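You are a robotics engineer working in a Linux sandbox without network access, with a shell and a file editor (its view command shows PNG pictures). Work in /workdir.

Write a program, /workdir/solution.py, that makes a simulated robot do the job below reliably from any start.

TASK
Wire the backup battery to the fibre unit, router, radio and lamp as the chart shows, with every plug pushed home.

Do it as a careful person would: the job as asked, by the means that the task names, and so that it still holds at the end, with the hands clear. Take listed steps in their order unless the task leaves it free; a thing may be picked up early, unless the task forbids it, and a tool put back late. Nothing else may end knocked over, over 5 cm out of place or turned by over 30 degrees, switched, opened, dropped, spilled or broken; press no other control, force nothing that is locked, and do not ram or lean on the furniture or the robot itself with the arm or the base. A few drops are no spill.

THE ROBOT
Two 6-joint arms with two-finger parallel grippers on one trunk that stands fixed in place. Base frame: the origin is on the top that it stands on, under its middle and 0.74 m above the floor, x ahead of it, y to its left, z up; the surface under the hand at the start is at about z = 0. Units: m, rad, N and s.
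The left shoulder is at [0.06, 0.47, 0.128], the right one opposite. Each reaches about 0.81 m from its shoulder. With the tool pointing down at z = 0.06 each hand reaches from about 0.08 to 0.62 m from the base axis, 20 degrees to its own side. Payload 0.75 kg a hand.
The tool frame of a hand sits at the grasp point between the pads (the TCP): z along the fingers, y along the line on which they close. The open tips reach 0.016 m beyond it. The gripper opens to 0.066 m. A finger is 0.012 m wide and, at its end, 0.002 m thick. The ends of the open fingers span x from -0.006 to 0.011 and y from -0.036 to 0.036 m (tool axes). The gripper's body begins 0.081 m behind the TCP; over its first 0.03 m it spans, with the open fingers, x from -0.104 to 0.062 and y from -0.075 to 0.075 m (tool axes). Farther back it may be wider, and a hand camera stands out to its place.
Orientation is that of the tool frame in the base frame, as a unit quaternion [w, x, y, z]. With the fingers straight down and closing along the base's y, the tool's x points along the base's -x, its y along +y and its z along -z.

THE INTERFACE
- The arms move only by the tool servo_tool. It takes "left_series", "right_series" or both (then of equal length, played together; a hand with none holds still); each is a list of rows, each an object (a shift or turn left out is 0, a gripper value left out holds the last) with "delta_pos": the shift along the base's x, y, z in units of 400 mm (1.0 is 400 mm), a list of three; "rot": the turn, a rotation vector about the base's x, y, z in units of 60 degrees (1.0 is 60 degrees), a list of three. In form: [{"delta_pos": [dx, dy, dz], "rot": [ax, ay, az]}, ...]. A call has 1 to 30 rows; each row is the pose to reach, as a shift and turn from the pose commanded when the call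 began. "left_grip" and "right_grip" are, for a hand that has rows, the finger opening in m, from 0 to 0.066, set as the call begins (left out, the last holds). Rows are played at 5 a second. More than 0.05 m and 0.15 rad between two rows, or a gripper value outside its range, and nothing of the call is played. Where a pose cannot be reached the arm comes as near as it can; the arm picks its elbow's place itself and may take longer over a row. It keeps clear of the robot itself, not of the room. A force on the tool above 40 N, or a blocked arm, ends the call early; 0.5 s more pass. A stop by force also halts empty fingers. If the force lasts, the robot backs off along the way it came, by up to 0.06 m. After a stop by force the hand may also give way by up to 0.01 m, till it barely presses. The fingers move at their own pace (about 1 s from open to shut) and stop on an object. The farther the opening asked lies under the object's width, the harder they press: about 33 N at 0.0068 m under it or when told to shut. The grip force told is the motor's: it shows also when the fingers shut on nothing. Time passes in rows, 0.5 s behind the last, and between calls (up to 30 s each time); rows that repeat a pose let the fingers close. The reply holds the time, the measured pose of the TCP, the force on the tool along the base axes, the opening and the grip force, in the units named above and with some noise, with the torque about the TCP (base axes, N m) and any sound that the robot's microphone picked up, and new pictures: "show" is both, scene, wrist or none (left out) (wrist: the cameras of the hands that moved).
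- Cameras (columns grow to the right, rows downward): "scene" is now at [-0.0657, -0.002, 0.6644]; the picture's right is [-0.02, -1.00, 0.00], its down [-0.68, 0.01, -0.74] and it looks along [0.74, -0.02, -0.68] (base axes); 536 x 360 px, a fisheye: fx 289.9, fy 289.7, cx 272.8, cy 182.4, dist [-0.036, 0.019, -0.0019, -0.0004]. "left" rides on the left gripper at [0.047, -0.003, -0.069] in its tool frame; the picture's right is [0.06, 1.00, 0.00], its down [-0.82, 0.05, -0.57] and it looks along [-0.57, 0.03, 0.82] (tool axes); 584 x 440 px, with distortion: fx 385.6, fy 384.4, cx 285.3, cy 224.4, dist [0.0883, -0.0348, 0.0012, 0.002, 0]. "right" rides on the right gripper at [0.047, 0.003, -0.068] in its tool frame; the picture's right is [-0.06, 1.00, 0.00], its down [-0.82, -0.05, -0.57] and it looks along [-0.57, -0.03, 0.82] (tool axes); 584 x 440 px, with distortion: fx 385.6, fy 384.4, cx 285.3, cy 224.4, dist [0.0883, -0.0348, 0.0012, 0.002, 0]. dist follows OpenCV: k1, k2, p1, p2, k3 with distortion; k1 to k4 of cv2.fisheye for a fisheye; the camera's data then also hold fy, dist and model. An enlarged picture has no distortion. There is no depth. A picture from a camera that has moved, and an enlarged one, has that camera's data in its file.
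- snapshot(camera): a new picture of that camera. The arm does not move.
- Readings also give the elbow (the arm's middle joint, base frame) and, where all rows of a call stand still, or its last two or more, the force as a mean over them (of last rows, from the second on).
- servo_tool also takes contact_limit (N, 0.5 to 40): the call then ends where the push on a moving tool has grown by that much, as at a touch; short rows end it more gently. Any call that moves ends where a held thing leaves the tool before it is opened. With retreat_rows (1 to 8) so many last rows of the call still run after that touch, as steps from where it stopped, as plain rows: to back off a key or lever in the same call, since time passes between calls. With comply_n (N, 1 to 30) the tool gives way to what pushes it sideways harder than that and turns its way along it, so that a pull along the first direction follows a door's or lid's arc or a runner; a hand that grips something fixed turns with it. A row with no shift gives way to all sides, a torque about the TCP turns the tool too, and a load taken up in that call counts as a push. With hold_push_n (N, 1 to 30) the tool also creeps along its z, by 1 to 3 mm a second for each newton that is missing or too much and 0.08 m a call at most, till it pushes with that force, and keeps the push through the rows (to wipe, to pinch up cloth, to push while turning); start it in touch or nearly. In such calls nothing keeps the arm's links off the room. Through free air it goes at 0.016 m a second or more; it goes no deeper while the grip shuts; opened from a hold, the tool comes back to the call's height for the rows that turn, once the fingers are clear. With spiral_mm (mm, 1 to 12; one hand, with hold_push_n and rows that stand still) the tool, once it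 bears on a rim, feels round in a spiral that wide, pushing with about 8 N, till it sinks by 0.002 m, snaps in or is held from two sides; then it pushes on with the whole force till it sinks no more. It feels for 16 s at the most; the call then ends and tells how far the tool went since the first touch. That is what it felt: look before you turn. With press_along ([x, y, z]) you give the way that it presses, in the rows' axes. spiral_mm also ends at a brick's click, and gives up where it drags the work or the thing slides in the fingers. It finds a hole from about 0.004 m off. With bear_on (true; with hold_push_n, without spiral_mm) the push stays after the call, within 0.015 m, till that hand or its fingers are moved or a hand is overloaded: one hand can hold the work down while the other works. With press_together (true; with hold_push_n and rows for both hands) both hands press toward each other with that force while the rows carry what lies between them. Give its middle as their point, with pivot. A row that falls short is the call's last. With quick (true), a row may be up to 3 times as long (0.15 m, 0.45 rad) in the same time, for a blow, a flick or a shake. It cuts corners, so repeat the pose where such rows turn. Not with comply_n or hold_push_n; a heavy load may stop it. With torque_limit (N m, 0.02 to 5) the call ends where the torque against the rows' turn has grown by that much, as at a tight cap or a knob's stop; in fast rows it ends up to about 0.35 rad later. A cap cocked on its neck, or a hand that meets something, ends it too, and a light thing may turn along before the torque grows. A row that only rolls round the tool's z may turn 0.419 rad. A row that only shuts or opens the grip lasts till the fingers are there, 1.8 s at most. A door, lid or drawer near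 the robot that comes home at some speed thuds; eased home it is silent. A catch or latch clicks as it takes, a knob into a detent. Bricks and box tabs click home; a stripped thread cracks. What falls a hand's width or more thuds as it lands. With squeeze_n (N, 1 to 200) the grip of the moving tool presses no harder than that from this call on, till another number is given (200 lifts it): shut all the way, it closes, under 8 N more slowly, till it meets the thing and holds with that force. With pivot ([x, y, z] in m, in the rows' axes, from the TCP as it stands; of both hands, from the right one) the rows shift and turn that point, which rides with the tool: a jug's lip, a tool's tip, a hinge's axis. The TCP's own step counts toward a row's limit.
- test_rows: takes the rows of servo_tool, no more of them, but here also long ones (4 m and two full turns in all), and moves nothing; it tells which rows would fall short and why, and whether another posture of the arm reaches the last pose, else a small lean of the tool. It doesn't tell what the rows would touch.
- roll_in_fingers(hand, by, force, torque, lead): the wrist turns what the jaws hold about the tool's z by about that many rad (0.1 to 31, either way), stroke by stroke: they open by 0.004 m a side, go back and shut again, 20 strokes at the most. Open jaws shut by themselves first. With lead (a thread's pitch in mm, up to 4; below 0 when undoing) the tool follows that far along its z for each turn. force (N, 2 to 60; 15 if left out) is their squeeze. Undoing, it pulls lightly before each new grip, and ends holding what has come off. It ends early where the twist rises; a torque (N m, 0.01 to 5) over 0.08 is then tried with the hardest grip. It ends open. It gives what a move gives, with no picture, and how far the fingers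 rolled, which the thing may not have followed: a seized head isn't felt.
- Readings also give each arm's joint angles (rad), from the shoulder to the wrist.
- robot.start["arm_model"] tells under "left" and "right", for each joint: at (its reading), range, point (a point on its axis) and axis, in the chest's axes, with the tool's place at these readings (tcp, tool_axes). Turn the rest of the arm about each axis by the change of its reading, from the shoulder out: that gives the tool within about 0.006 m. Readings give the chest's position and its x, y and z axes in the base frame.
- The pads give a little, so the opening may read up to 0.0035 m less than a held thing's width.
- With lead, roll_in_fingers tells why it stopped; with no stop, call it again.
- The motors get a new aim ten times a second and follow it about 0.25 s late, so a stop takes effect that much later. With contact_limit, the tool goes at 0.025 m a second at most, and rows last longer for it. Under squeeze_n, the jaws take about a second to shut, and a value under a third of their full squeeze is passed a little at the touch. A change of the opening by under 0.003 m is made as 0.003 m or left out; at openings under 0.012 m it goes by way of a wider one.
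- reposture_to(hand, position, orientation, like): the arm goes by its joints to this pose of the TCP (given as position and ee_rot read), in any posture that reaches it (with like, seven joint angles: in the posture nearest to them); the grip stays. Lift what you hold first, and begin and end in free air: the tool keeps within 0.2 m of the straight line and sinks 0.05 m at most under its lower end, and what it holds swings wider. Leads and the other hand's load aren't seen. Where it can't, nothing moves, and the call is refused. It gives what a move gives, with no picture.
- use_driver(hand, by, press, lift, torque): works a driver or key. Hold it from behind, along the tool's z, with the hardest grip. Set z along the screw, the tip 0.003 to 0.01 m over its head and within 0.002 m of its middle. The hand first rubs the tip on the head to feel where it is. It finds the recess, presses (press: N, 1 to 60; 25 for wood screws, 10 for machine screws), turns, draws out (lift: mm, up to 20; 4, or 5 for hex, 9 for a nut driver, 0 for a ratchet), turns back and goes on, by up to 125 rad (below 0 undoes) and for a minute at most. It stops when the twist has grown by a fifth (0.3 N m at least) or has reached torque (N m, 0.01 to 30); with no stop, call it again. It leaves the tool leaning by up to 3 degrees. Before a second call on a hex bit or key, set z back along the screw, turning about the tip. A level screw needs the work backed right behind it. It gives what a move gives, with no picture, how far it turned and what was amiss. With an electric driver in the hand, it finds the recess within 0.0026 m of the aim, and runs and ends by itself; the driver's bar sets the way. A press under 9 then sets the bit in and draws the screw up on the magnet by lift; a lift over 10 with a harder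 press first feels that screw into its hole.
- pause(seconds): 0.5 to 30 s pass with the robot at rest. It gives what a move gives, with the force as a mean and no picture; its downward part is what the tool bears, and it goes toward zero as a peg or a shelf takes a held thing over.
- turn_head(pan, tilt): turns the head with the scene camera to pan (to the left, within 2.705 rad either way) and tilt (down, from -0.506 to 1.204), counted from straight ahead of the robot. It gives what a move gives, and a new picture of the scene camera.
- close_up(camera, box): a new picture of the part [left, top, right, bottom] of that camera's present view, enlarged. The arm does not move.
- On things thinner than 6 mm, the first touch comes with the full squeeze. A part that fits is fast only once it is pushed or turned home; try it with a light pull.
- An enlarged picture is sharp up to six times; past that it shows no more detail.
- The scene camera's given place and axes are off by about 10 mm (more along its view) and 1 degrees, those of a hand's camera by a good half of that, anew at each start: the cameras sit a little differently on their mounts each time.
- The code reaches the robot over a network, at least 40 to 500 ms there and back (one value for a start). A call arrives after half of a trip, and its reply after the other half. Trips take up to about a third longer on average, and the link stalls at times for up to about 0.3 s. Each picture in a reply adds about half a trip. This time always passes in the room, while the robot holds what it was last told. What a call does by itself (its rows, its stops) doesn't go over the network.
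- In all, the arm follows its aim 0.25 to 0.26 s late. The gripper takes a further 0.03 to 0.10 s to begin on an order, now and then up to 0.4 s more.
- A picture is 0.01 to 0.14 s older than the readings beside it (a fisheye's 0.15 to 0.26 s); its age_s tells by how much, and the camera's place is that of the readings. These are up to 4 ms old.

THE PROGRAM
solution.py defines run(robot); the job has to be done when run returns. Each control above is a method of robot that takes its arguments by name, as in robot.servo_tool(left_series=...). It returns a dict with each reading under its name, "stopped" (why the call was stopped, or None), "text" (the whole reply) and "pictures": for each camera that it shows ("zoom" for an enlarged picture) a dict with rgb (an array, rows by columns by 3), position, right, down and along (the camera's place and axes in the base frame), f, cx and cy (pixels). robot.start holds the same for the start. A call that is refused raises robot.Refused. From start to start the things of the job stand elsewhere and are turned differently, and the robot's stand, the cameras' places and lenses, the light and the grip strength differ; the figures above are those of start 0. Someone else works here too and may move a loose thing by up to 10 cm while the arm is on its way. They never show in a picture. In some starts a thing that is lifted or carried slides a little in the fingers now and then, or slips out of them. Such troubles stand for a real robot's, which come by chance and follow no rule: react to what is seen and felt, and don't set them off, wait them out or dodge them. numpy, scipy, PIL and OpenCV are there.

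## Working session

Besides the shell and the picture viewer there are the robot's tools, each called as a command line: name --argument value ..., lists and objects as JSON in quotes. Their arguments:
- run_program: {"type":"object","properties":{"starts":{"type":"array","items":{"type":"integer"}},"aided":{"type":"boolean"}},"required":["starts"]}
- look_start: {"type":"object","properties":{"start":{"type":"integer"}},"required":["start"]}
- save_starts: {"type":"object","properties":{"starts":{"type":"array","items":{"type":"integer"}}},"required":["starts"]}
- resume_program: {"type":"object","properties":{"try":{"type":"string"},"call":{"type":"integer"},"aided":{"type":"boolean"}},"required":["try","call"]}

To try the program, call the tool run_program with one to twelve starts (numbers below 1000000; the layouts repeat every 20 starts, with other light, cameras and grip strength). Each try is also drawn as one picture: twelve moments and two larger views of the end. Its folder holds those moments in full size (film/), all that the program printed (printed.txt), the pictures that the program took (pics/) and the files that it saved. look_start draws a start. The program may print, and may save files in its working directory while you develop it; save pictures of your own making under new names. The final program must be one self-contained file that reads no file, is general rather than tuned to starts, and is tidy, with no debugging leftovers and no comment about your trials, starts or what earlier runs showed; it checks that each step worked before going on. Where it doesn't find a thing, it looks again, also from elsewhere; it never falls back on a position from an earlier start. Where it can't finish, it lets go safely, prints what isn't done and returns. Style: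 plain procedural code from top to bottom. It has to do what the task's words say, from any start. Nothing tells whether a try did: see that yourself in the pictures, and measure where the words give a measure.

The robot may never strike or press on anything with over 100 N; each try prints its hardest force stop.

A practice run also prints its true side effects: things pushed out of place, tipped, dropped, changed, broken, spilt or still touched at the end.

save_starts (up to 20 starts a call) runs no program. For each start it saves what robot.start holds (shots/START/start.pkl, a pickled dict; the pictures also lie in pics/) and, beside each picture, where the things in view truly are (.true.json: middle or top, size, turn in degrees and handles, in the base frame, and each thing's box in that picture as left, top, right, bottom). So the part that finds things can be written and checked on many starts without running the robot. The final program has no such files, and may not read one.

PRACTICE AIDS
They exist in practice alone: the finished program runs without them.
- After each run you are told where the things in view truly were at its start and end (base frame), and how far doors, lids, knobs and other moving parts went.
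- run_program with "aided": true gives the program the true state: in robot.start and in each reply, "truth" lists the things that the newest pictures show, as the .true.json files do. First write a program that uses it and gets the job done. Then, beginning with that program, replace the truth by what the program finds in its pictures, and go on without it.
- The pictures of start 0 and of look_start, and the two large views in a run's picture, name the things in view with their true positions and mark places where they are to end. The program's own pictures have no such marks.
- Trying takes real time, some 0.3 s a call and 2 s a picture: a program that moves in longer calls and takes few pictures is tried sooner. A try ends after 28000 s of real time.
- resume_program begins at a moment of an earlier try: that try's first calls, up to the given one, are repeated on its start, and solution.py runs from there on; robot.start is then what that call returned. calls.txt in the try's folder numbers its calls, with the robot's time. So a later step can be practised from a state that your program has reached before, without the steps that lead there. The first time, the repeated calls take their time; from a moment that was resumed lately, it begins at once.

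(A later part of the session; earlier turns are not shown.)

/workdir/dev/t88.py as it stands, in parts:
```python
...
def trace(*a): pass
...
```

View /workdir/view/m.png

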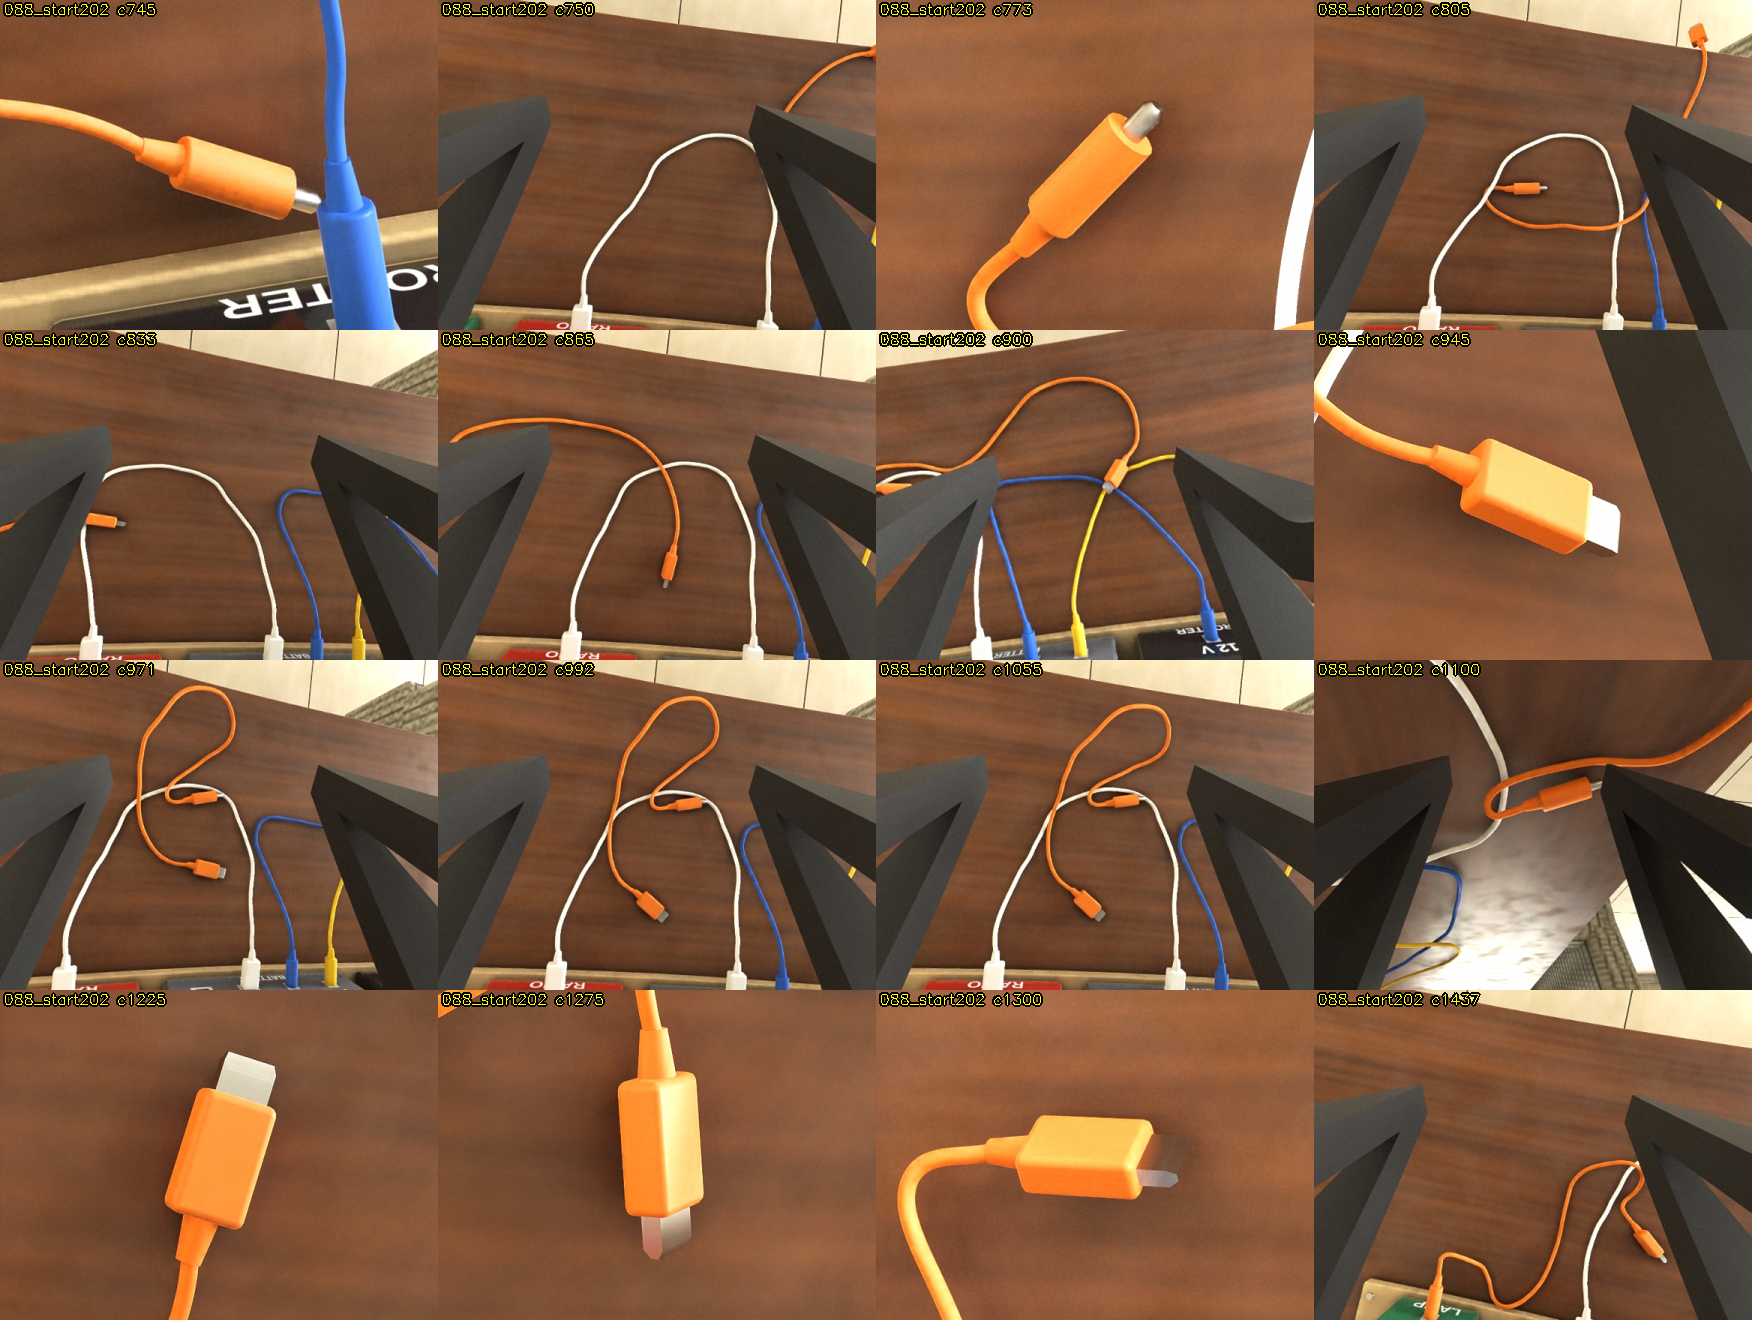

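View /workdir/runs/088_start202/film.png

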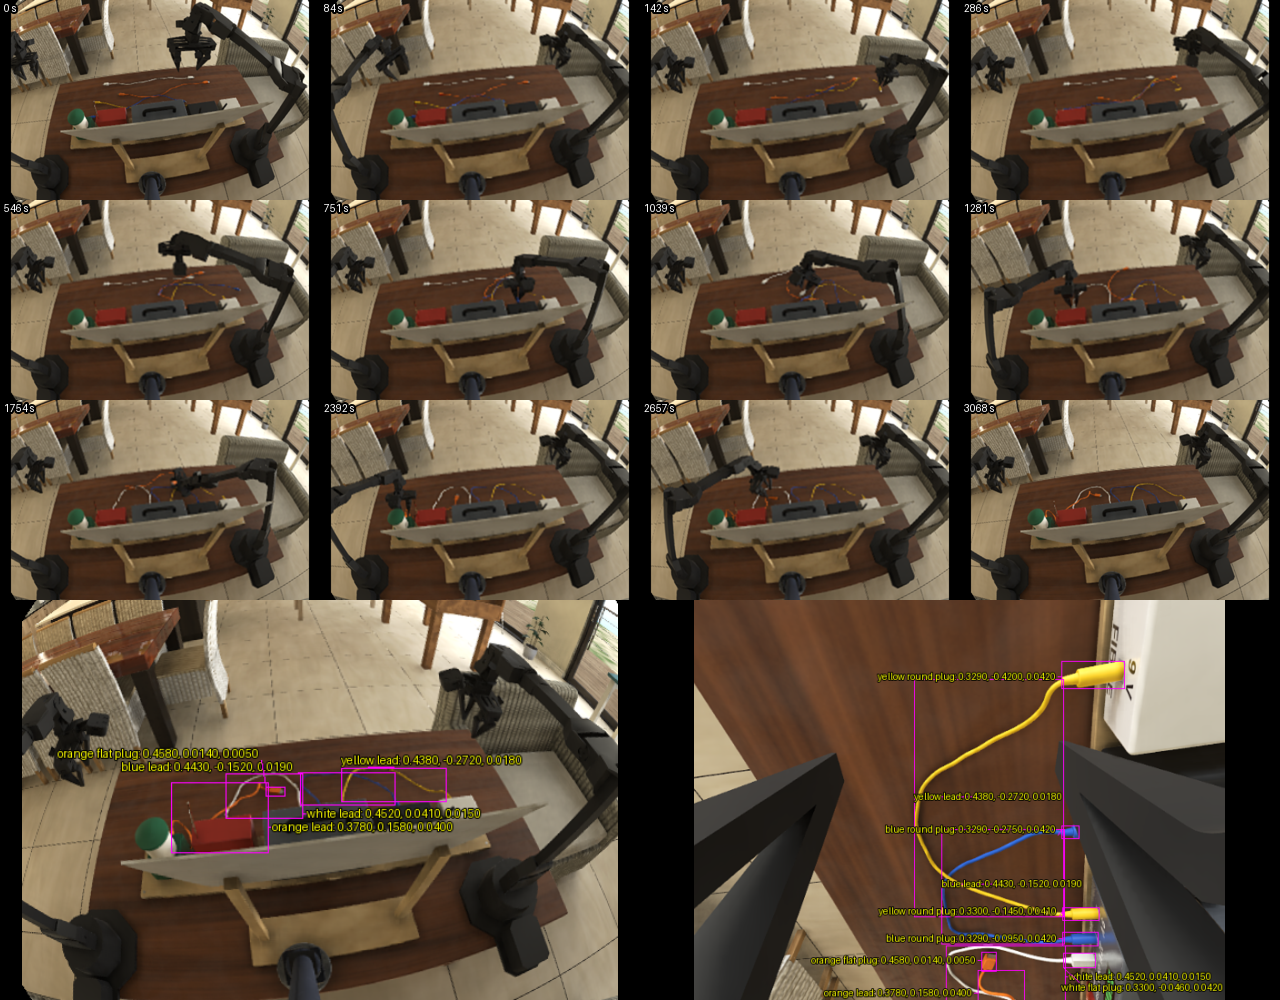

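```bash
cd /workdir && grep -n "leans_back" src_0*/p8_push.py | grep "=" | cut -c1-160; cat > dev/t95.py <<'E'
import re,glob,sys,numpy as np
rows=[]
for f in sorted(glob.glob('/workdir/runs/0[6-8]*/trace.txt')):
    cur=None
    for l in open(f):
        m=re.search(r"^(\d+) \d+ pick (\w+) (\w+) \{'hand': '(\w+)', 'facing': 180, 'pitch': (\d+).*'cost'",l)
        if m: cur=dict(run=f.split('/')[-2],call=int(m[1]),col=m[2],kind=m[3],hand=m[4],pitch=int(m[5]),h=None); continue
        if not cur: continue
        m=re.search(r" held (\S+) \[(.*?)\] \[(.*?)\] \[(.*?)\]",l)
        if m: cur['h']=float(m[4].split()[1]); cur['z']=float(m[2].split()[2]); cur['tip']=float(m[3].split()[0])
        if 'sits badly' in l: cur['bad']=1; rows.append(cur); cur=None
        elif ' drive ' in l: cur['bad']=0; rows.append(cur); cur=None
        elif 'SETBACK' in l: cur=None
print(len(rows))
for k in ('round','flat','small'):
  for p in sorted({r['pitch'] for r in rows}):
    d=np.array([r['h']-p for r in rows if r['kind']==k and r['pitch']==p]); b=sum(r['bad'] for r in rows if r['kind']==k and r['pitch']==p)
    if len(d): print(k,p,len(d),'bad',b,np.percentile(d,[2,10,50,90,98]).round(1))
for r in rows:
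    if r['bad']: print(r)
print(sorted((round(r['h'],1),r['run'],r['call'],r['col'],r['kind']) for r in rows if not r['bad'])[:14])
E
python3 dev/t95.py
```

```text
src_043/p8_push.py:77:    leans_back = held.axes[2, 0] > np.sin(np.radians(6.5))
src_044/p8_push.py:78:    leans_back = held.axes[2, 0] > np.sin(np.radians(6.5))
src_045/p8_push.py:78:    leans_back = held.axes[2, 0] > np.sin(np.radians(6.5))
src_052/p8_push.py:78:    leans_back = held.axes[2, 0] > np.sin(np.radians(6.5))
src_058/p8_push.py:78:    leans_back = held.axes[2, 0] > np.sin(np.radians(6.5))
src_066/p8_push.py:89:    leans_back = held.axes[2, 0] > np.sin(np.radians(6.5))
src_067/p8_push.py:89:    leans_back = held.axes[2, 0] > np.sin(np.radians(6.5))
src_076/p8_push.py:90:    leans_back = held.axes[2, 0] > np.sin(np.radians(6.5))
src_085/p8_push.py:90:    leans_back = held.axes[2, 0] > np.sin(np.radians(6.5))
src_087/p8_push.py:93:    leans_back = held.axes[2, 0] > np.sin(np.radians(6.5))
521
round 10 1 bad 0 [0.1 0.1 0.1 0.1 0.1]
round 12 2 bad 0 [-0.8 -0.5  1.1  2.6  2.9]
round 14 2 bad 0 [-1.2 -1.  -0.3  0.3  0.5]
round 18 284 bad 1 [-4.9 -1.2  0.4  2.4  2.9]
round 22 31 bad 1 [-2.  -0.8  1.1  2.   2.8]
flat 10 17 bad 6 [-6.6 -5.  -1.7 -0.5  5.6]
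flat 12 7 bad 0 [-1.9 -1.8 -1.   0.3  0.9]
flat 14 6 bad 0 [-5.  -4.7 -3.2 -0.9 -0.8]
flat 18 97 bad 3 [-5.4 -3.3 -0.9  0.1  2.5]
flat 22 4 bad 0 [-0.8 -0.8 -0.7 -0.4 -0.3]
flat 26 3 bad 0 [-0.8 -0.7 -0.6 -0.1 -0. ]
small 18 3 bad 0 [-3.8 -3.3 -0.8 -0.7 -0.7]
small 22 3 bad 0 [-0.5 -0.   2.3  2.5  2.6]
small 26 61 bad 0 [-2.3 -1.  -0.3  1.4  2.5]
{'run': '064_start142', 'call': 605, 'col': 'orange', 'kind': 'flat', 'hand': 'left', 'pitch': 10, 'h': 5.596, 'z': 13.26, 'tip': -22.92, 'bad': 1}
{'run': '067_start166', 'call': 603, 'col': 'orange', 'kind': 'flat', 'hand': 'left', 'pitch': 18, 'h': 24.73, 'z': 10.72, 'tip': -13.37, 'bad': 1}
{'run': '082_start16', 'call': 956, 'col': 'CROSSEDorange', 'kind': 'flat', 'hand': 'left', 'pitch': 18, 'h': 12.3, 'z': 22.2, 'tip': -34.06, 'bad': 1}
{'run': '085_start30', 'call': 671, 'col': 'orange', 'kind': 'round', 'hand': 'left', 'pitch': 22, 'h': 21.59, 'z': 19.85, 'tip': -27.09, 'bad': 1}
{'run': '087_start182', 'call': 767, 'col': 'orange', 'kind': 'flat', 'hand': 'left', 'pitch': 10, 'h': 4.204, 'z': 16.6, 'tip': -22.91, 'bad': 1}
{'run': '087_start188', 'call': 229, 'col': 'blue', 'kind': 'round', 'hand': 'right', 'pitch': 18, 'h': 2.445, 'z': 14.73, 'tip': -13.51, 'bad': 1}
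{'run': '087_start189', 'call': 391, 'col': 'white', 'kind': 'flat', 'hand': 'left', 'pitch': 18, 'h': 17.4, 'z': 12.55, 'tip': -14.38, 'bad': 1}
{'run': '088_start202', 'call': 491, 'col': 'white', 'kind': 'flat', 'hand': 'right', 'pitch': 10, 'h': 5.5, 'z': 14.51, 'tip': -26.13, 'bad': 1}
{'run': '088_start202', 'call': 540, 'col': 'white', 'kind': 'flat', 'hand': 'right', 'pitch': 10, 'h': 3.013, 'z': 13.7, 'tip': -25.54, 'bad': 1}
{'run': '088_start202', 'call': 949, 'col': 'orange', 'kind': 'flat', 'hand': 'left', 'pitch': 10, 'h': 6.469, 'z': 14.75, 'tip': -22.72, 'bad': 1}
{'run': '088_start202', 'call': 1252, 'col': 'orange', 'kind': 'flat', 'hand': 'left', 'pitch': 10, 'h': 6.134, 'z': 13.67, 'tip': -24.26, 'bad': 1}
[(4.7, '076_start13', 152, 'blue', 'round'), (8.1, '064_start142', 414, 'white', 'flat'), (8.1, '067_start162', 598, 'orange', 'flat'), (8.3, '067_start165', 575, 'orange', 'flat'), (8.4, '088_start202', 587, 'white', 'flat'), (8.6, '064_start145', 623, 'orange', 'flat'), (8.7, '064_start142', 656, 'orange', 'flat'), (8.8, '067_start162', 411, 'white', 'flat'), (8.8, '087_start182', 862, 'orange', 'flat'), (8.9, '088_start53', 386, 'white', 'flat'), (9.4, '064_start140', 387, 'white', 'flat'), (9.7, '087_start185', 404, 'white', 'flat'), (9.8, '087_start182', 443, 'white', 'flat'), (10.0, '076_start16', 412, 'white', 'flat')]
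```

```bash
cd /workdir && sed -i 's#runs/0\[6-8\]\*#runs/%s*#; s#trace.txt'"'"')):#trace.txt'"'"'%sys.argv[1])):#' dev/t95.py && python3 dev/t95.py '0[2-5]' | tail -12 | cut -c1-900; diff <(grep -A8 "def check_hold" src_042/p8_push.py) <(grep -A8 "def check_hold" src_043/p8_push.py); grep -n "for pitch in\|for hand in hands" src_042/p7_pick.py src_043/p7_pick.py src_035/p7_pick.py | cut -c1-200; cat src/p2_cam.py src/p6_board.py
```

```text
{'run': '043_start49', 'call': 479, 'col': 'white', 'kind': 'flat', 'hand': 'left', 'pitch': 18, 'h': 3.032, 'z': 11.78, 'tip': -38.62, 'bad': 1}
{'run': '044_start62', 'call': 74, 'col': 'orange', 'kind': 'flat', 'hand': 'left', 'pitch': 10, 'h': -4.384, 'z': 12.62, 'tip': -25.75, 'bad': 1}
{'run': '044_start66', 'call': 192, 'col': 'orange', 'kind': 'flat', 'hand': 'left', 'pitch': 18, 'h': 16.52, 'z': 11.83, 'tip': -23.51, 'bad': 1}
{'run': '044_start69', 'call': 652, 'col': 'white', 'kind': 'flat', 'hand': 'left', 'pitch': 18, 'h': -7.709, 'z': 30.97, 'tip': -34.48, 'bad': 1}
{'run': '045_start80', 'call': 308, 'col': 'orange', 'kind': 'flat', 'hand': 'left', 'pitch': 18, 'h': 16.8, 'z': 14.15, 'tip': -22.49, 'bad': 1}
{'run': '053_start104', 'call': 619, 'col': 'orange', 'kind': 'round', 'hand': 'left', 'pitch': 22, 'h': 17.99, 'z': 18.11, 'tip': -27.61, 'bad': 1}
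{'run': '053_start104', 'call': 670, 'col': 'orange', 'kind': 'round', 'hand': 'left', 'pitch': 22, 'h': 15.87, 'z': 18.85, 'tip': -28.02, 'bad': 1}
{'run': '053_start109', 'call': 556, 'col': 'orange', 'kind': 'flat', 'hand': 'left', 'pitch': 18, 'h': -6.581, 'z': 14.08, 'tip': -33.68, 'bad': 1}
{'run': '058_start124', 'call': 578, 'col': 'orange', 'kind': 'flat', 'hand': 'left', 'pitch': 18, 'h': 3.582, 'z': 15.44, 'tip': -32.31, 'bad': 1}
{'run': '058_start124', 'call': 1231, 'col': 'white', 'kind': 'small', 'hand': 'left', 'pitch': 26, 'h': 25.68, 'z': 19.82, 'tip': -21.1, 'bad': 1}
{'run': '058_start124', 'call': 1333, 'col': 'white', 'kind': 'small', 'hand': 'left', 'pitch': 26, 'h': 27.52, 'z': 19.93, 'tip': -22.8, 'bad': 1}
[(0.7, '042_start23', 205, 'white', 'flat'), (2.9, '032_start2', 215, 'orange', 'flat'), (3.9, '042_start22', 1168, 'orange', 'flat'), (5.3, '043_start42', 345, 'orange', 'flat'), (7.0, '042_start25', 220, 'orange', 'flat'), (7.5, '044_start65', 316, 'white', 'flat'), (7.5, '058_start125', 571, 'orange', 'flat'), (7.8, '058_start122', 576, 'orange', 'flat'), (7.9, '042_start23', 743, 'blue', 'round'), (7.9, '043_start44', 527, 'white', 'flat'), (8.0, '034_start5', 264, 'white', 'flat'), (8.2, '045_start82', 293, 'orange', 'flat'), (8.3, '043_start42', 511, 'white', 'flat'), (8.3, '053_start102', 418, 'white', 'flat')]
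6c6,7
<     if not deep_enough or held.tip[0] > -length - 0.006 or not feasible(job, hand, place, axes, -0.01):
---
>     leans_back = held.axes[2, 0] > np.sin(np.radians(6.5))
>     if not (deep_enough and leans_back and held.tip[0] < -length - 0.006 and feasible(job, hand, place, axes, -0.01)):
9d9
< 
src_042/p7_pick.py:69:             for hand in hands for pitch in (5, 8, 11, 14, 18, 22, 26, 30, 34) for lean in leans]
src_042/p7_pick.py:110:        pitches = [pitch for pitch in PITCHES if abs(pitch - grip.pitch) <= 20]
src_042/p7_pick.py:161:    for pitch in (0.0, 0.2, -0.2) if fit.share < 0.8 else ():
src_043/p7_pick.py:71:             for hand in hands for pitch in (10, 12, 14, 18, 22, 26, 30, 34) for lean in leans]
src_043/p7_pick.py:112:        pitches = [pitch for pitch in PITCHES if abs(pitch - grip.pitch) <= 20]
src_043/p7_pick.py:163:    for pitch in (0.0, 0.2, -0.2) if fit.share < 0.8 else ():
src_035/p7_pick.py:49:    for pitch, roll in sorted(((pitch, roll) for pitch in pitches for roll in range(-30, 31, 10)),
src_035/p7_pick.py:73:             for hand in hands for pitch in (5, 8, 11, 14, 18, 22, 26, 30, 34) for lean in leans]
src_035/p7_pick.py:157:    for pitch in (0.0, 0.2, -0.2) if fit.share < 0.8 else ():
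# ---------------------------------------------------------------- the hand cameras

def camera_of(job, hand, picture):
    """A picture with its lens, and its place corrected by what the fingertips showed."""
    tool, mount = tool_pose(job, hand), job.mount[hand]
    return SimpleNamespace(
        rgb=np.ascontiguousarray(picture['rgb']), smooth=cv2.GaussianBlur(picture['rgb'].astype(np.float32), (0, 0), 1.0),
        tool=tool, place=placed(mount.place + mount.error, *tool), axes=tool[1] @ mount.axes,
        focal=np.array([picture['f'], picture.get('fy', picture['f'])]),
        centre=np.array([picture['cx'], picture['cy']]), bend=picture.get('dist'))


def project(view, points):
    local = (np.asarray(points) - view.place) @ view.axes
    flat = local[..., :2] / np.maximum(local[..., 2:], 1e-3)
    if view.bend is not None:
        k1, k2, p1, p2, k3 = view.bend
        x, y = flat[..., 0], flat[..., 1]
        square = np.minimum(x * x + y * y, 1.5)
        gain = 1 + square * (k1 + square * (k2 + square * k3))
        flat = np.stack([x * gain + 2 * p1 * x * y + p2 * (square + 2 * x * x),
                         y * gain + 2 * p2 * x * y + p1 * (square + 2 * y * y)], -1)
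    return flat * view.focal + view.centre


def sample(image, pixels):
    pixels = np.asarray(pixels, np.float32)
    return cv2.remap(image, pixels[..., 0], pixels[..., 1], cv2.INTER_LINEAR, borderMode=cv2.BORDER_REPLICATE)


def snapshot(job, hand):
    return camera_of(job, hand, job.robot.snapshot(camera=hand)['pictures'][hand])


def close_up(job, hand, points):
    """An enlarged picture that holds these points, or None where they are out of view."""
    whole = altered(job.lens[hand])
    place, axes = tool_pose(job, hand)
    whole.place, whole.axes = place + axes @ (job.mount[hand].place + job.mount[hand].error), axes @ job.mount[hand].axes
    size = np.array(whole.rgb.shape[1::-1], float)
    pixels = project(whole, points)
    middle = (pixels.min(0) + pixels.max(0)) / 2
    if np.any(middle < 0) or np.any(middle > size):
        return None
    half = size / 2 * np.clip((np.ptp(pixels, axis=0) / size).max(), 0.18, 0.9)
    middle = np.clip(middle, half, size - half)
    frame = np.clip(np.r_[middle - half, middle + half], 0, np.r_[size, size])
    reply = job.robot.close_up(camera=hand, box=frame.tolist())
    listen(job, reply)
    return camera_of(job, hand, reply['pictures']['zoom'])


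def aim_camera(job, hand, place, target, yaw=0.0):
    """The tool pose that puts the camera at a place, looking at a target."""
    mount = job.mount[hand]
    axes = hand_axes(yaw, -35)
    along, wanted = axes @ mount.axes[:, 2], unit(np.subtract(target, place))
    axes = turn(unit(np.cross(along, wanted)) * np.arccos(along @ wanted)) @ axes
    return place - axes @ mount.place, axes


def new_job(robot):
    job = SimpleNamespace(robot=robot, reading=robot.start, aim={}, way={}, trim={}, tilt={}, level={}, mount={}, lens={},
                          busy=None, holding=None, glimpsed=None, snapped=False, setbacks=0, changes=0, sockets={},
                          board=SimpleNamespace(place=0.33 * X, axes=np.eye(3)))
    for hand in HANDS:
        picture = robot.start['pictures'][hand]
        place, axes = tool_pose(job, hand)
        left, _, right = np.linalg.svd(np.c_[picture['right'], picture['down'], picture['along']])
        job.mount[hand] = SimpleNamespace(place=axes.T @ (picture['position'] - place), axes=axes.T @ left @ right,
                                          error=np.zeros(3))
        job.lens[hand] = camera_of(job, hand, picture)
        job.way[hand], job.trim[hand], job.tilt[hand] = np.zeros(6), np.zeros(6), np.eye(3)
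    return job


# ---------------------------------------------------------------- the board and its sockets

# Each socket's kind, its distance to the left of the battery's middle, and how much nearer its plate's glare makes it look.
SOCKETS = {'9 V': ('round', -0.075, 0.0011), '12 V': ('round', -0.025, 0.0011),
           'USB A': ('flat', 0.025, 0.0), 'USB B': ('flat', 0.075, 0.0),
           'router': ('round', -0.202, 0.0009), 'fibre unit': ('round', -0.346, 0.0),
           'radio': ('small', 0.198, 0.0002), 'lamp': ('round', 0.346, 0.0008)}
PORTS = tuple(SOCKETS)[:4]
SOCKET_HEIGHT = 0.042
INWARDS = np.diag([-1.0, -1.0, 1.0])


def match_ports(view, face):
    """How well and where a row of dark holes in light plates lies on the upright plane at this distance."""
    ys, zs = np.arange(-0.30, 0.26, 0.001), np.arange(0.01, 0.075, 0.001)
    cells = np.stack(np.meshgrid([face], ys, zs, indexing='ij'), -1)[0]
    light = sample(view.smooth.min(2), project(view, cells))
    scores = []
    for kind, across, _ in (SOCKETS[port] for port in PORTS):
        wide = round((KINDS[kind].plate[0] + KINDS[kind].hole[0]) * 250)
        rim = np.min([np.roll(light, step, (0, 1)) for step in ((wide, 0), (-wide, 0), (0, 5), (0, -5))], axis=0)
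        spot = cv2.dilate(np.clip((rim - light) / (rim + 20), 0, 1), np.ones((3, 3)))
        scores.append(np.roll(spot, -round(across * 1000), 0))
    total = np.sort(scores, axis=0)[:3].mean(0)
    return total.max(), cells[np.unravel_index(total.argmax(), total.shape)]


def find_board(job):
    """Find the battery's ports; the devices stand in a row with them."""
    for hand, stand, towards in (('left', 0.13, 0.0), ('right', -0.13, -0.03), ('left', 0.17, 0.07), ('right', -0.17, -0.1)):
        travel(job, hand, *aim_camera(job, hand, np.array([0.47, stand, 0.21]), (0.30, towards, 0.04), 15 * SIDE[hand]),
               grip=WIDE_OPEN)
        view = snapshot(job, hand)
        score, place = max((match_ports(view, face) for face in np.arange(0.23, 0.385, 0.005)), key=lambda match: match[0])
        parts = [(corners - Y * SOCKETS[port][1], mix) for port in PORTS for corners, mix in socket_parts(SOCKETS[port][0])]
        fit = fit_shape(view, parts, place, INWARDS, [0.01] * 3 + [0.05] * 3, 15, finger_covers(job, hand, view), (4, 3, 2, 2))
        trace('board', score, place, fit.share, fit.place)
        if score > 0.2 and fit.share > 0.84:
            job.board = SimpleNamespace(place=fit.place * [1, 1, 0], axes=np.eye(3))
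            return
    raise Setback('the battery is not in sight')


def tool_for(place, axes, held):
    """The tool pose that puts what it holds, given in the tool's frame, at this pose."""
    tool_axes = axes @ held.axes.T
    return place - tool_axes @ held.place, tool_axes


def plug_before(socket, gap):
    """The pose of a plug whose tip is this far in front of the socket."""
    return socket.place - socket.axes[:, 0] * (gap + KINDS[socket.kind].length + BODY / 2), socket.axes


def find_hole(view, socket, reach):
    """How clearly and where, near a socket's place, a dark hole lies in a light plate."""
    size = np.array(KINDS[socket.kind].hole)
    steps = np.arange(-reach, reach, 0.0004)
    shifts = np.stack(np.meshgrid([0.0], steps, steps), -1).reshape(-1, 1, 3)
    hole, plate = (sample(view.smooth.min(2), project(view, placed(shifts + section(0, ring, ring[1] / 2), socket.place, socket.axes)))
                   for ring in (0.55 * size, size + 0.0045))
    light = np.percentile(plate, 20, axis=1)
    scores = (light - hole.max(1)) / (light + 20)
    return scores.max(), placed(shifts[scores > scores.max() - 0.05].mean(0)[0], socket.place, socket.axes)


def fit_socket(view, socket, parts, reach, covers):
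    """Find a socket whose hole is in full view."""
    score, place = find_hole(view, socket, reach)
    _, place = slide_shape(view, parts, place, socket.axes, 0.0015, 40, np.linspace(-reach, reach, 13), covers)
    spread = [reach / 3] * 3 + [0.06 if len(parts) > 1 else 0.001] * 3
    fit = fit_shape(view, parts, place, socket.axes, spread, 10, covers, (6, 4, 3, 2, 2))
    trace(' hole', score)
    fit.share *= score > 0.4
    return fit


def look_at_socket(job, socket, parts, reach):
    """Stand the empty hand in front of a socket, as it will hold the plug; gives the hand and the socket's fit."""
    hand = 'left' if socket.place[1] > 0.03 else 'right'
    axes = hand_axes(10 * SIDE[hand], 12)
    place = socket.place + [0.06, 0, 0.03]
    travel(job, hand, place, axes, grip=0.045, heights=(0.07, 0.1, 0.14, 0.18))
    view = close_up(job, hand, placed(box((-0.03, 0), *[(-0.016 - reach, 0.016 + reach)] * 2), socket.place, socket.axes))
    if view is None:
        raise Setback('the socket of the %s is out of view' % socket.name)
    return hand, fit_socket(view, socket, parts, reach, finger_covers(job, hand, view))


def find_sockets(job):
    """Look at each socket from near by, and lay the board's frame along them."""
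    job.sockets, fits = {}, {}
    for name in ('radio', 'lamp', 'USB B', 'USB A', '12 V', '9 V', 'router', 'fibre unit'):
        kind, across, _ = SOCKETS[name]
        socket = SimpleNamespace(name=name, kind=kind, axes=job.board.axes @ INWARDS, across=across, filled=False,
                                 place=placed([0, across, SOCKET_HEIGHT], job.board.place, job.board.axes))
        for parts, reach in zip(socket_shapes(kind), (0.016, 0.024, 0.024, 0.02)):
            hand, fit = look_at_socket(job, socket, parts, reach)
            trace('socket', name, fit.share, fit.place, np.degrees(turn_vector(fit.axes @ INWARDS)))
            if fit.share > 0.6:
                break
        else:
            raise Setback('the socket of the %s is not in sight' % name)
        socket.place = fit.place
        job.sockets[name] = socket
        fits.setdefault(hand, []).append(fit)
        offsets = np.array([known.across for known in job.sockets.values()])
        places = np.array([known.place for known in job.sockets.values()])
        spread = offsets - offsets.mean()
        job.board.axes = turn(-Z * (spread @ places[:, 0]) / (spread @ spread + 0.005))
        job.board.place = (places.mean(0) - job.board.axes[:, 1] * offsets.mean()) * [1, 1, 0]
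        # The sockets are level and of one height, so the slant and height at which a hand sees them tell its errors.
        for hand, seen in fits.items():
            job.tilt[hand] = turn(np.median([turn_vector(fit.axes @ INWARDS @ job.board.axes.T) for fit in seen], axis=0))
            job.level[hand] = np.median([fit.place[2] for fit in seen]) - SOCKET_HEIGHT


def calibrate_cameras(job):
    for hand in HANDS:
        for across in (0.40, 0.30, 0.22, 0.35):
            travel(job, hand, *aim_camera(job, hand, np.array([0.48, across * SIDE[hand], 0.28]),
                                          (0.46, across * SIDE[hand], 0), 20 * SIDE[hand]), grip=0.04, heights=(0.2,))
            set_grip(job, hand, 0.04)
            view = close_up(job, hand, placed(box((-0.015, 0.02), (-0.042, 0.042), [0.016]), *tool_pose(job, hand)))
            if calibrate_camera(job, hand, view):
                break
        else:
            raise Setback('the %s fingertips are not in sight' % hand)
```

```bash
cd /workdir && for x in 042_start23:205 032_start2:215 042_start22:1168 043_start42:345 076_start13:152; do r=${x%:*}; c=${x#*:}; echo "=== $x"; awk -v a=$c '$1>=a && $1<=a+60' runs/$r/trace.txt | grep "pick\|drive\|SETBACK\|stopped\|HEARD\|sight\|== conn" | cut -c1-150 | head -24; done
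```

```text
=== 042_start23:205
205 364 pick white flat {'hand': 'left', 'facing': 180, 'pitch': 18, 'roll': 0, 'lean': 0, 'cost': np.float64(34.93136395724833)} [0.4874 0.1452 0.003
217 383  sight 0.9887 miss [-23.7 0.9655 2.604] gap 29.43 [0.5611 0.4954 0.065] at [315.4 58.17 49.92] [-1.591 3.167 4.642] F [10.9 -14.2 -1.2]
219 385  sight 0.9672 miss [-18.67 -1.098 -0.085] gap 27.77 [-0.123 0.018 -0.094] at [315.8 58.52 49.7] [-1.558 3.055 4.707] F [9.8 -12.6 -1.6]
222 387  sight 0.9194 miss [-14.3 1.374 -1.27] gap 24.73 [-0.008 -0.023 -0.1562] at [315.8 58.96 49.45] [-1.558 3.072 4.707] F [10.9 -14.1 -1.6]
224 389  sight 0.9335 miss [-12.09 -0.4743 0.6345] gap 20.41 [0.012 0.004 -0.100] at [315.7 59.21 49.47] [-1.555 3.088 4.709] F [10.9 -13.4 -0.6]
226 392  sight 0.8867 miss [-6.806 0.6108 1.466] gap 14.34 [0.000 0.011 -0.039] at [315.7 59.78 49.13] [-1.555 3.098 4.707] F [9.8 -12.7 -1.1]
228 394  sight 0.8981 miss [-3.092 -0.6134 0.8747] gap 11.24 [0.016 0.049 -0.053] at [315.6 59.98 48.53] [-1.554 3.106 4.707] F [10.5 -11.9 -1.2]
231 396  sight 0.878 miss [-1.008 0.7294 1.133] gap 8.873 [0.4136 0.3796 0.2108] at [315.6 60.13 48.11] [-1.547 3.111 4.711] F [12.1 -13.7 -0.2]
231 396 drive 2 [0.000 0.000] False slid 0.022
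234 398  sight 0.8766 miss [-0.3189 0.2984 0.9647] gap 8.379 [0.4994 0.2476 -0.5529] at [315.5 60.59 48.25] [-1.539 3.116 4.714] F [18.2 -16.7 0.2]
234 398 drive 5 [-0.7509 -1.582] False slid -0.004
237 400  sight 0.8051 miss [0.1694 -0.9996 0.8325] gap 8.088 [0.2321 -0.081 -0.5747] at [315.5 60.59 48.71] [-1.535 3.117 4.72] F [18 -9.8 -2.5]
237 400 drive 8 [-1.433 -2.886] False slid -0.022
240 402  sight 0.7497 miss [0.341 -1.085 0.7018] gap 8.04 [0.2437 -0.1113 -0.5213] at [315.5 60.91 48.85] [-1.527 3.119 4.727] F [25.7 -14.7 -0.9]
240 402 drive 11 [-0.5702 -3.838] False slid -0.022
243 404  sight 0.8323 miss [0.1855 -1.048 0.8721] gap 8.026 [0.2613 -0.074 -0.4664] at [315.5 61.2 48.49] [-1.522 3.121 4.732] F [29.1 -11.9 0.2]
243 404 drive 14 [0.4262 -4.615] False slid -0.013
249 412  sight 0.9872 miss [-23.24 0.083 -0.1499] gap 32.39 [0.1475 0.1128 0.081] at [315.8 58.37 49.84] [-1.596 3.109 4.67] F [11.1 -13 -2.3]
251 414  sight 0.9679 miss [-19.02 1.479 0.6672] gap 27.22 [0.077 0.1527 0.1181] at [315.4 58.55 49.61] [-1.576 3.195 4.71] F [10.8 -13 -2.5]
254 416  sight 0.9552 miss [-13.07 -0.7616 0.948] gap 21.06 [0.015 -0.043 0.1793] at [315.6 59.08 48.96] [-1.57 3.188 4.717] F [8.8 -10.7 -1.3]
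256 418  sight 0.9564 miss [-10.89 0.5164 0.8243] gap 19.02 [-0.051 0.036 -0.1766] at [315.6 59.32 49.09] [-1.565 3.196 4.721] F [6.4 -8.1 -2.9]
258 420  sight 0.9487 miss [-6.454 0.2884 -0.4316] gap 15.92 [-0.3143 -0.1257 -0.3912] at [315.6 59.66 48.77] [-1.556 3.201 4.727] F [10.2 -12.6 -1.2]
260 422  sight 0.9174 miss [-3.181 0.4347 0.1556] gap 12.05 [-0.092 -0.078 0.2072] at [315.5 59.92 48.49] [-1.549 3.211 4.73] F [10.2 -11.8 -1.1]
263 424  sight 0.9324 miss [-0.8538 0.067 0.2472] gap 9.571 [0.049 0.2193 0.2448] at [315.4 60.37 47.96] [-1.536 3.218 4.739] F [10.7 -13 -1.6]
=== 032_start2:215
215 386 pick orange flat {'hand': 'left', 'facing': 180, 'pitch': 8, 'roll': -8, 'lean': 0, 'cost': np.float64(44.814852320214065)} [0.4368 0.040 0.01
227 403  sight 0.8358 miss [-32.89 8.548 -10.23] gap 56.62 [1.242 -2.469 1.943] at [312.7 9.543 48.88] [-1.456 -0.007 0.4867] F [10.6 -13.7 -2.4]
229 406  sight 0.9635 miss [-23.62 -3.807 2.095] gap 29.52 [0.092 3.239 -0.1425] at [315 9.46 49.98] [-1.612 3.149 1.145] F [14.4 -15.9 1.4]
232 409  sight 0.9219 miss [-4.56 5.424 0.7461] gap 12.8 [-0.014 0.1197 -0.8362] at [315 9.817 49.49] [-1.609 3.155 1.147] F [-9.1 13.6 -2]
234 412  sight 0.9287 miss [-2.635 2.175 -3.434] gap 15.34 [-0.7227 -0.6518 -0.4472] at [315 9.512 48.88] [-1.609 3.149 1.146] F [-5.1 3.7 0.6]
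236 414  sight 0.9554 miss [-7.237 0.008 -0.8842] gap 17.1 [0.2462 0.1124 0.005] at [315 9.394 49.73] [-1.611 3.155 1.145] F [10.8 -17.5 -1.1]
238 416  sight 0.9202 miss [-4.078 -0.2225 0.5109] gap 12.56 [0.2412 0.1103 0.025] at [315 9.677 49.77] [-1.612 3.166 1.144] F [12 -17.4 -0.7]
241 419  sight 0.8837 miss [-0.6793 -1.196 0.6044] gap 9.049 [-0.2379 0.3023 0.1254] at [314.9 9.643 49.18] [-1.61 3.173 1.144] F [8 -9.8 -3.8]
241 419 drive 5 0.010 False slid 0.011
244 421  sight 0.9155 miss [0.2168 -1.149 1.698] gap 7.322 [-0.8929 -0.385 -0.046] at [314.9 9.863 49.6] [-1.609 3.176 1.145] F [-1.7 12.2 -0.3]
244 421 drive 5 1.51 False slid -0.001
247 422  sight 0.9183 miss [0.066 -0.478 1.481] gap 7.642 [-0.7777 -0.3182 -0.041] at [314.9 10.01 49.4] [-1.606 3.178 1.148] F [4.5 3.6 4.8]
247 422 drive 5 3.01 False slid 0.011
250 424  sight 0.938 miss [-0.3013 0.7245 -1.17] gap 10.43 [-0.5172 -0.068 -0.052] at [314.9 9.92 49.32] [-1.601 3.19 1.149] F [7.4 -2.3 5.9]
250 424 drive 5 4.51 False slid 0.007
253 426  sight 0.9111 miss [0.3952 -4.951 2.64] gap 6.352 [-1.512 -0.5822 -0.046] at [314.9 9.737 49.62] [-1.603 3.195 1.147] F [15.5 -18.7 -3.1]
253 426 drive 5 6.01 False slid -0.018
259 434  sight 0.9814 miss [-24.92 -1.363 -2.289] gap 36.83 [-0.5085 -0.1252 0.2546] at [315.5 9.56 51.12] [-1.751 2.914 0.9056] F [13.7 -18 -0.6]
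261 436  sight 0.9617 miss [-18.22 -0.7642 0.6602] gap 26.37 [0.084 0.4057 -0.1206] at [315.1 9.427 50.52] [-1.652 3.102 1.036] F [12.8 -16.7 -1.4]
264 438  sight 0.9301 miss [-13.42 0.1416 1.066] gap 21.35 [-0.066 -0.2609 -0.079] at [315.4 9.48 50.39] [-1.651 3.117 1.036] F [12.4 -18 -1.1]
266 440  sight 0.9418 miss [-12.11 0.1768 0.1722] gap 20.97 [0.039 -0.1739 -0.057] at [315.4 9.332 50.18] [-1.65 3.13 1.037] F [12.1 -18.3 -0.5]
268 442  sight 0.8379 miss [-6.657 0.7331 0.8187] gap 14.79 [-0.1692 0.3007 0.069] at [315.4 9.649 50.12] [-1.652 3.139 1.036] F [11.9 -17.7 -1.2]
270 444  sight 0.8401 miss [-2.672 -0.3349 0.9674] gap 10.74 [0.1711 0.1036 0.097] at [315.3 9.567 49.47] [-1.655 3.145 1.035] F [11.8 -16.7 -0.9]
273 446  sight 0.7224 miss [-0.998 -0.6373 0.090] gap 9.688 [0.2184 0.9928 0.3927] at [315.4 9.649 49.78] [-1.661 3.152 1.03] F [13.1 -18.2 -0.4]
=== 042_start22:1168
1168 2626 pick orange flat {'hand': 'left', 'facing': 180, 'pitch': 8, 'roll': 0, 'lean': 0, 'cost': np.float64(44.39463384229879)} [0.4121 0.1574 0.0
1180 2648  sight 0.9833 miss [-30.49 4.162 -12.32] gap 54.63 [0.566 0.1349 1.075] at [316.5 8.965 51.87] [-1.997 2.899 1.146] F [4.3 -7.5 -3.7]
1182 2651  sight 0.9692 miss [-19.1 -0.337 1.015] gap 26.84 [0.1249 0.589 0.1416] at [315.3 8.608 51.06] [-1.969 3.215 1.31] F [10.1 -12.8 -3.1]
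1185 2655  sight 0.8497 miss [-13.11 -0.4607 0.6069] gap 21.47 [-0.2566 0.000 -0.2486] at [315.3 9.035 50.78] [-1.97 3.221 1.307] F [11.9 -15.4 -0.5]
1187 2657  sight 0.9328 miss [-11.72 0.4601 0.5442] gap 20.14 [-0.1608 0.067 -0.175] at [315.3 8.929 50.4] [-1.967 3.225 1.31] F [11.4 -15 -0.8]
1189 2660  sight 0.9006 miss [-7.407 0.3576 0.5656] gap 15.86 [0.1925 -0.063 0.048] at [315.3 9.031 50.21] [-1.959 3.228 1.314] F [11.1 -15.4 -0.5]
1191 2663  sight 0.8254 miss [-4.598 -0.8672 -0.1483] gap 13.74 [0.2176 -0.010 0.073] at [315.2 9.174 49.99] [-1.951 3.229 1.322] F [11.5 -15.3 -1.5]
1194 2666  sight 0.7677 miss [-0.7248 -0.4404 0.7307] gap 8.832 [0.3756 0.9863 0.3339] at [315.2 9.268 49.88] [-1.943 3.233 1.326] F [9.7 -11.5 -2.8]
1194 2666 drive 2 [0.000 0.000] False slid 0.3597
1197 2669  sight 0.7767 miss [-0.3493 -1.196 1.203] gap 8.11 [0.2194 0.6893 0.4807] at [315.2 9.39 50.1] [-1.938 3.237 1.328] F [6.3 2.3 -5.9]
1197 2669 drive 5 [0.7262 -1.454] False slid 0.3037
1203 2679  sight 0.9851 miss [-23.1 0.1094 -1.352] gap 33.75 [-0.016 -0.1627 0.2628] at [315.6 8.619 51.64] [-2.036 3.097 1.179] F [12.9 -16.4 -1.5]
1205 2681  sight 0.969 miss [-18.17 0.3431 0.9641] gap 26.1 [0.041 -0.008 0.085] at [315.2 8.869 50.82] [-1.906 3.274 1.167] F [11.4 -14.3 -1.5]
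1208 2684  sight 0.8052 miss [-12.94 -0.2512 0.576] gap 21.31 [0.025 0.1113 -0.1949] at [315.9 8.959 51.29] [-1.91 3.288 1.165] F [11.4 -15.2 -2]
1210 2687  sight 0.7631 miss [-11.61 0.4424 0.9342] gap 19.62 [-0.045 0.111 -0.053] at [315.9 9.426 51.54] [-1.912 3.301 1.162] F [10.5 -13.3 -2.1]
1212 2690  sight 0.7329 miss [-6.776 -0.7402 0.3047] gap 15.46 [-0.1115 0.057 0.047] at [315.9 9.237 51.06] [-1.913 3.31 1.159] F [12.4 -16 -1]
1214 2692  sight 0.7037 miss [-3.31 -0.5936 -0.186] gap 12.47 [-0.116 0.064 0.096] at [315.9 9.449 50.94] [-1.911 3.317 1.158] F [11.9 -15.3 -1.7]
1217 2695  sight 0.7433 miss [0.4114 0.1111 1.312] gap 7.519 [-0.7742 -0.4643 -0.002] at [315.9 9.275 50.61] [-1.907 3.318 1.16] F [12.4 -14.7 -1.6]
1217 2695 drive 2 [0.000 0.000] False slid -0.053
1220 2698  sight 0.6387 miss [1.065 0.3719 1.209] gap 7.027 [-0.4347 -0.7367 0.4] at [315.9 9.503 50.97] [-1.903 3.318 1.161] F [14.6 -12 -1.3]
1220 2698 drive 5 [-0.1327 -1.302] False slid -0.066
1223 2701  sight 0.671 miss [1.225 0.2136 1.221] gap 6.913 [-0.2444 -0.9961 0.3651] at [315.9 9.633 51.1] [-1.9 3.319 1.163] F [23.1 -18 0.2]
1223 2701 drive 8 [-0.3429 -2.323] False slid -0.1127
1226 2704  sight 0.652 miss [1.59 -0.2411 1.21] gap 6.617 [-0.4868 -1.262 0.4289] at [315.9 10.07 51.37] [-1.896 3.32 1.164] F [26.4 -17.5 0.000]
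=== 043_start42:345
345 628 pick orange flat {'hand': 'left', 'facing': 180, 'pitch': 10, 'roll': 0, 'lean': 0, 'cost': np.float64(45.681010252632994)} [0.3834 0.044 0.00
356 644  sight 0.9937 miss [-27.02 -0.246 -2.571] gap 39.72 [0.9528 0.1363 1.452] at [316.1 9.301 53.19] [-2.386 2.909 0.2652] F [-1.5 2.7 1.7]
358 647  sight 0.9846 miss [-24.02 -0.5257 -1.368] gap 34.81 [0.6581 0.4429 0.9849] at [315.8 9.245 52.54] [-2.38 3.075 0.3787] F [13.3 -18.7 -1.5]
360 649  sight 0.9692 miss [-19.59 0.7841 6.938] gap 20.28 [0.5981 0.7108 0.1596] at [314.7 9.225 52.35] [-2.304 3.356 0.2416] F [2.8 -1.5 -4.1]
363 652  sight 0.8033 miss [-13.27 0.098 -1.146] gap 23.78 [-0.1606 -0.1248 -0.010] at [314.6 9.229 50.97] [-2.305 3.338 0.2411] F [11.6 -14.9 -0.2]
365 654  sight 0.7549 miss [-11.35 -0.8802 -3.488] gap 24.93 [-0.4998 -0.3658 0.063] at [314.6 9.396 51.03] [-2.306 3.325 0.2395] F [12.7 -17.9 -1.4]
367 657  sight 0.7292 miss [-6.805 -0.3075 -1.589] gap 17.73 [-0.2712 -0.1605 0.074] at [314.6 9.149 50.36] [-2.302 3.32 0.2426] F [13.5 -18.6 -0.2]
369 659  sight 0.8652 miss [-2.656 0.3651 -1.005] gap 12.79 [-0.3026 -0.1296 0.1354] at [314.6 9.087 50.39] [-2.293 3.32 0.2504] F [11.8 -14.4 -1.3]
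372 662  sight 0.7928 miss [0.3127 -0.006 0.7507] gap 8.666 [0.092 -3.059 0.3637] at [314.6 9.098 49.84] [-2.282 3.322 0.2598] F [7.8 -10.3 -6.5]
372 662 drive 2 [0.000 0.000] False slid -0.016
375 664  sight 0.8498 miss [2.237 -0.2508 0.4793] gap 6.939 [-0.1365 -2.706 0.6085] at [314.6 9.159 50.34] [-2.271 3.322 0.2712] F [7.9 -2.2 -10.5]
375 664 drive 5 [0.2185 0.8925] False slid -0.014
378 667  sight 0.8841 miss [2.539 -0.1601 0.4429] gap 6.57 [-0.1305 -2.278 0.8524] at [314.6 9.337 50.43] [-2.261 3.322 0.2821] F [20.6 -14.8 -8.4]
378 667 drive 8 [0.878 1.903] False slid 0.024
381 669  sight 0.9205 miss [4.159 -0.021 0.401] gap 4.842 [-0.1234 -1.653 0.9495] at [314.6 9.525 50.53] [-2.25 3.323 0.2927] F [20 -8.8 -10.4]
381 669 drive 11 [1.571 2.706] True slid 0.1037
384 672  sight 0.8933 miss [5.536 0.082 -0.22] gap 3.713 [0.049 -0.1613 1.018] at [315.1 9.694 51.01] [-2.237 3.324 0.3005] F [29.4 -15.4 -11]
384 672 drive 14 [2.124 3.675] True slid 0.2701
385 674 press stopped 17 stopped in row 4 (left hand): the arm was blocked (hand on something o
387 674  sight 0.922 miss [4.848 -0.070 0.2977] gap 3.729 [0.2496 0.562 0.7727] at [314.8 8.887 50.24] [-2.225 3.325 0.311] F [7 -12.5 2.5]
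387 674 drive 17 [2.639 3.77] True slid 0.35
391 681 == connect USB B 681.2
394 684  sight 0.8011 miss [2.028 -0.6836 2.034] gap 3.867 [0.031 2.912 1.465] at [314.9 4.898 55.37] [-2.31 3.356 0.2382] F [9.7 -9.8 -1.7]
=== 076_start13:152
152 266 pick blue round {'hand': 'right', 'facing': 180, 'pitch': 18, 'roll': 0, 'lean': 0, 'cost': np.float64(27.837152787648314)} [0.4243 -0.2399 0.
163 283  sight 0.9909 miss [-27.23 -1.846 0.067] gap 36.55 [0.1126 -0.7901 0.3145] at [269 -223 43.52] [1.642 -0.1404 0.9508] F [1.7 1 4.8]
165 285  sight 0.9545 miss [-24.33 -0.6975 2.69] gap 29.89 [-0.2605 2.145 0.4085] at [269.1 -223.1 44.04] [1.671 0.1252 0.8201] F [8 6.6 -2.1]
167 287  sight 0.9233 miss [-15.77 -0.2366 -1.109] gap 26.56 [0.4002 -0.032 0.1774] at [269 -222.9 43.99] [1.796 0.3769 0.7498] F [-0.4 -0.6 1.5]
170 289  sight 0.8411 miss [-15.23 -0.011 1.992] gap 22.01 [-0.2099 0.321 -0.065] at [268.1 -222.8 43.74] [1.796 0.3717 0.7489] F [8.8 6.2 -2.1]
172 291  sight 0.8889 miss [-10.73 -0.6018 1.103] gap 18.67 [-0.1803 0.3084 -0.002] at [268.1 -222.7 43.99] [1.795 0.3643 0.748] F [8.4 6.4 -1.4]
174 293  sight 0.8738 miss [-7.587 0.2208 1.076] gap 15.6 [-0.1721 0.1882 -0.039] at [268.1 -222.8 44.08] [1.795 0.3619 0.7473] F [5.1 3.4 -3.1]
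176 295  sight 0.8681 miss [-1.755 1.402 0.7058] gap 10.28 [0.072 -0.2412 0.091] at [268.1 -222.7 44.28] [1.795 0.3619 0.7472] F [7.5 6.1 -2.4]
179 297  sight 0.8594 miss [3.575 0.9432 -1.093] gap 7.572 [0.029 -6.044 0.6284] at [268.1 -222.7 44.58] [1.796 0.3621 0.7475] F [8.4 6.2 -1.8]
179 297 drive 2 [0.000 0.000] False slid -1.967
182 299  sight 0.9973 miss [4.953 -1.519 3.615] gap 0.5933 [-0.5127 1.181 -0.4679] at [268.1 -222.1 44.77] [1.795 0.3621 0.7473] F [10.7 5.3 -7.4]
182 299 drive 5 [-0.761 4.887] True slid 0.522
188 301  sight 0.000 miss [11.52 -2.27 1.18] gap 1.26 [-0.6083 -2.424 -0.5134] at [271.8 -222.8 48.34] [1.795 0.3621 0.7473] F [20.9 9.1 -5.6]
188 301 drive 8 [-0.761 4.887] True slid -2.209
191 304  sight 0.9897 miss [7.999 -0.3409 1.213] gap -1.065 [-0.5106 12.94 -2.718] at [272.9 -223.6 49.68] [1.796 0.362 0.7476] F [20 6.5 -3.4]
191 304 drive 11 [1.909 5] True slid 2.981
195 311 == connect router 310.6
209 338 pick blue round {'hand': 'right', 'facing': 0, 'pitch': -10, 'roll': 0} [0.312 -0.2267 0.008] 125.6 0.000 [0 0] [0 0] 
```

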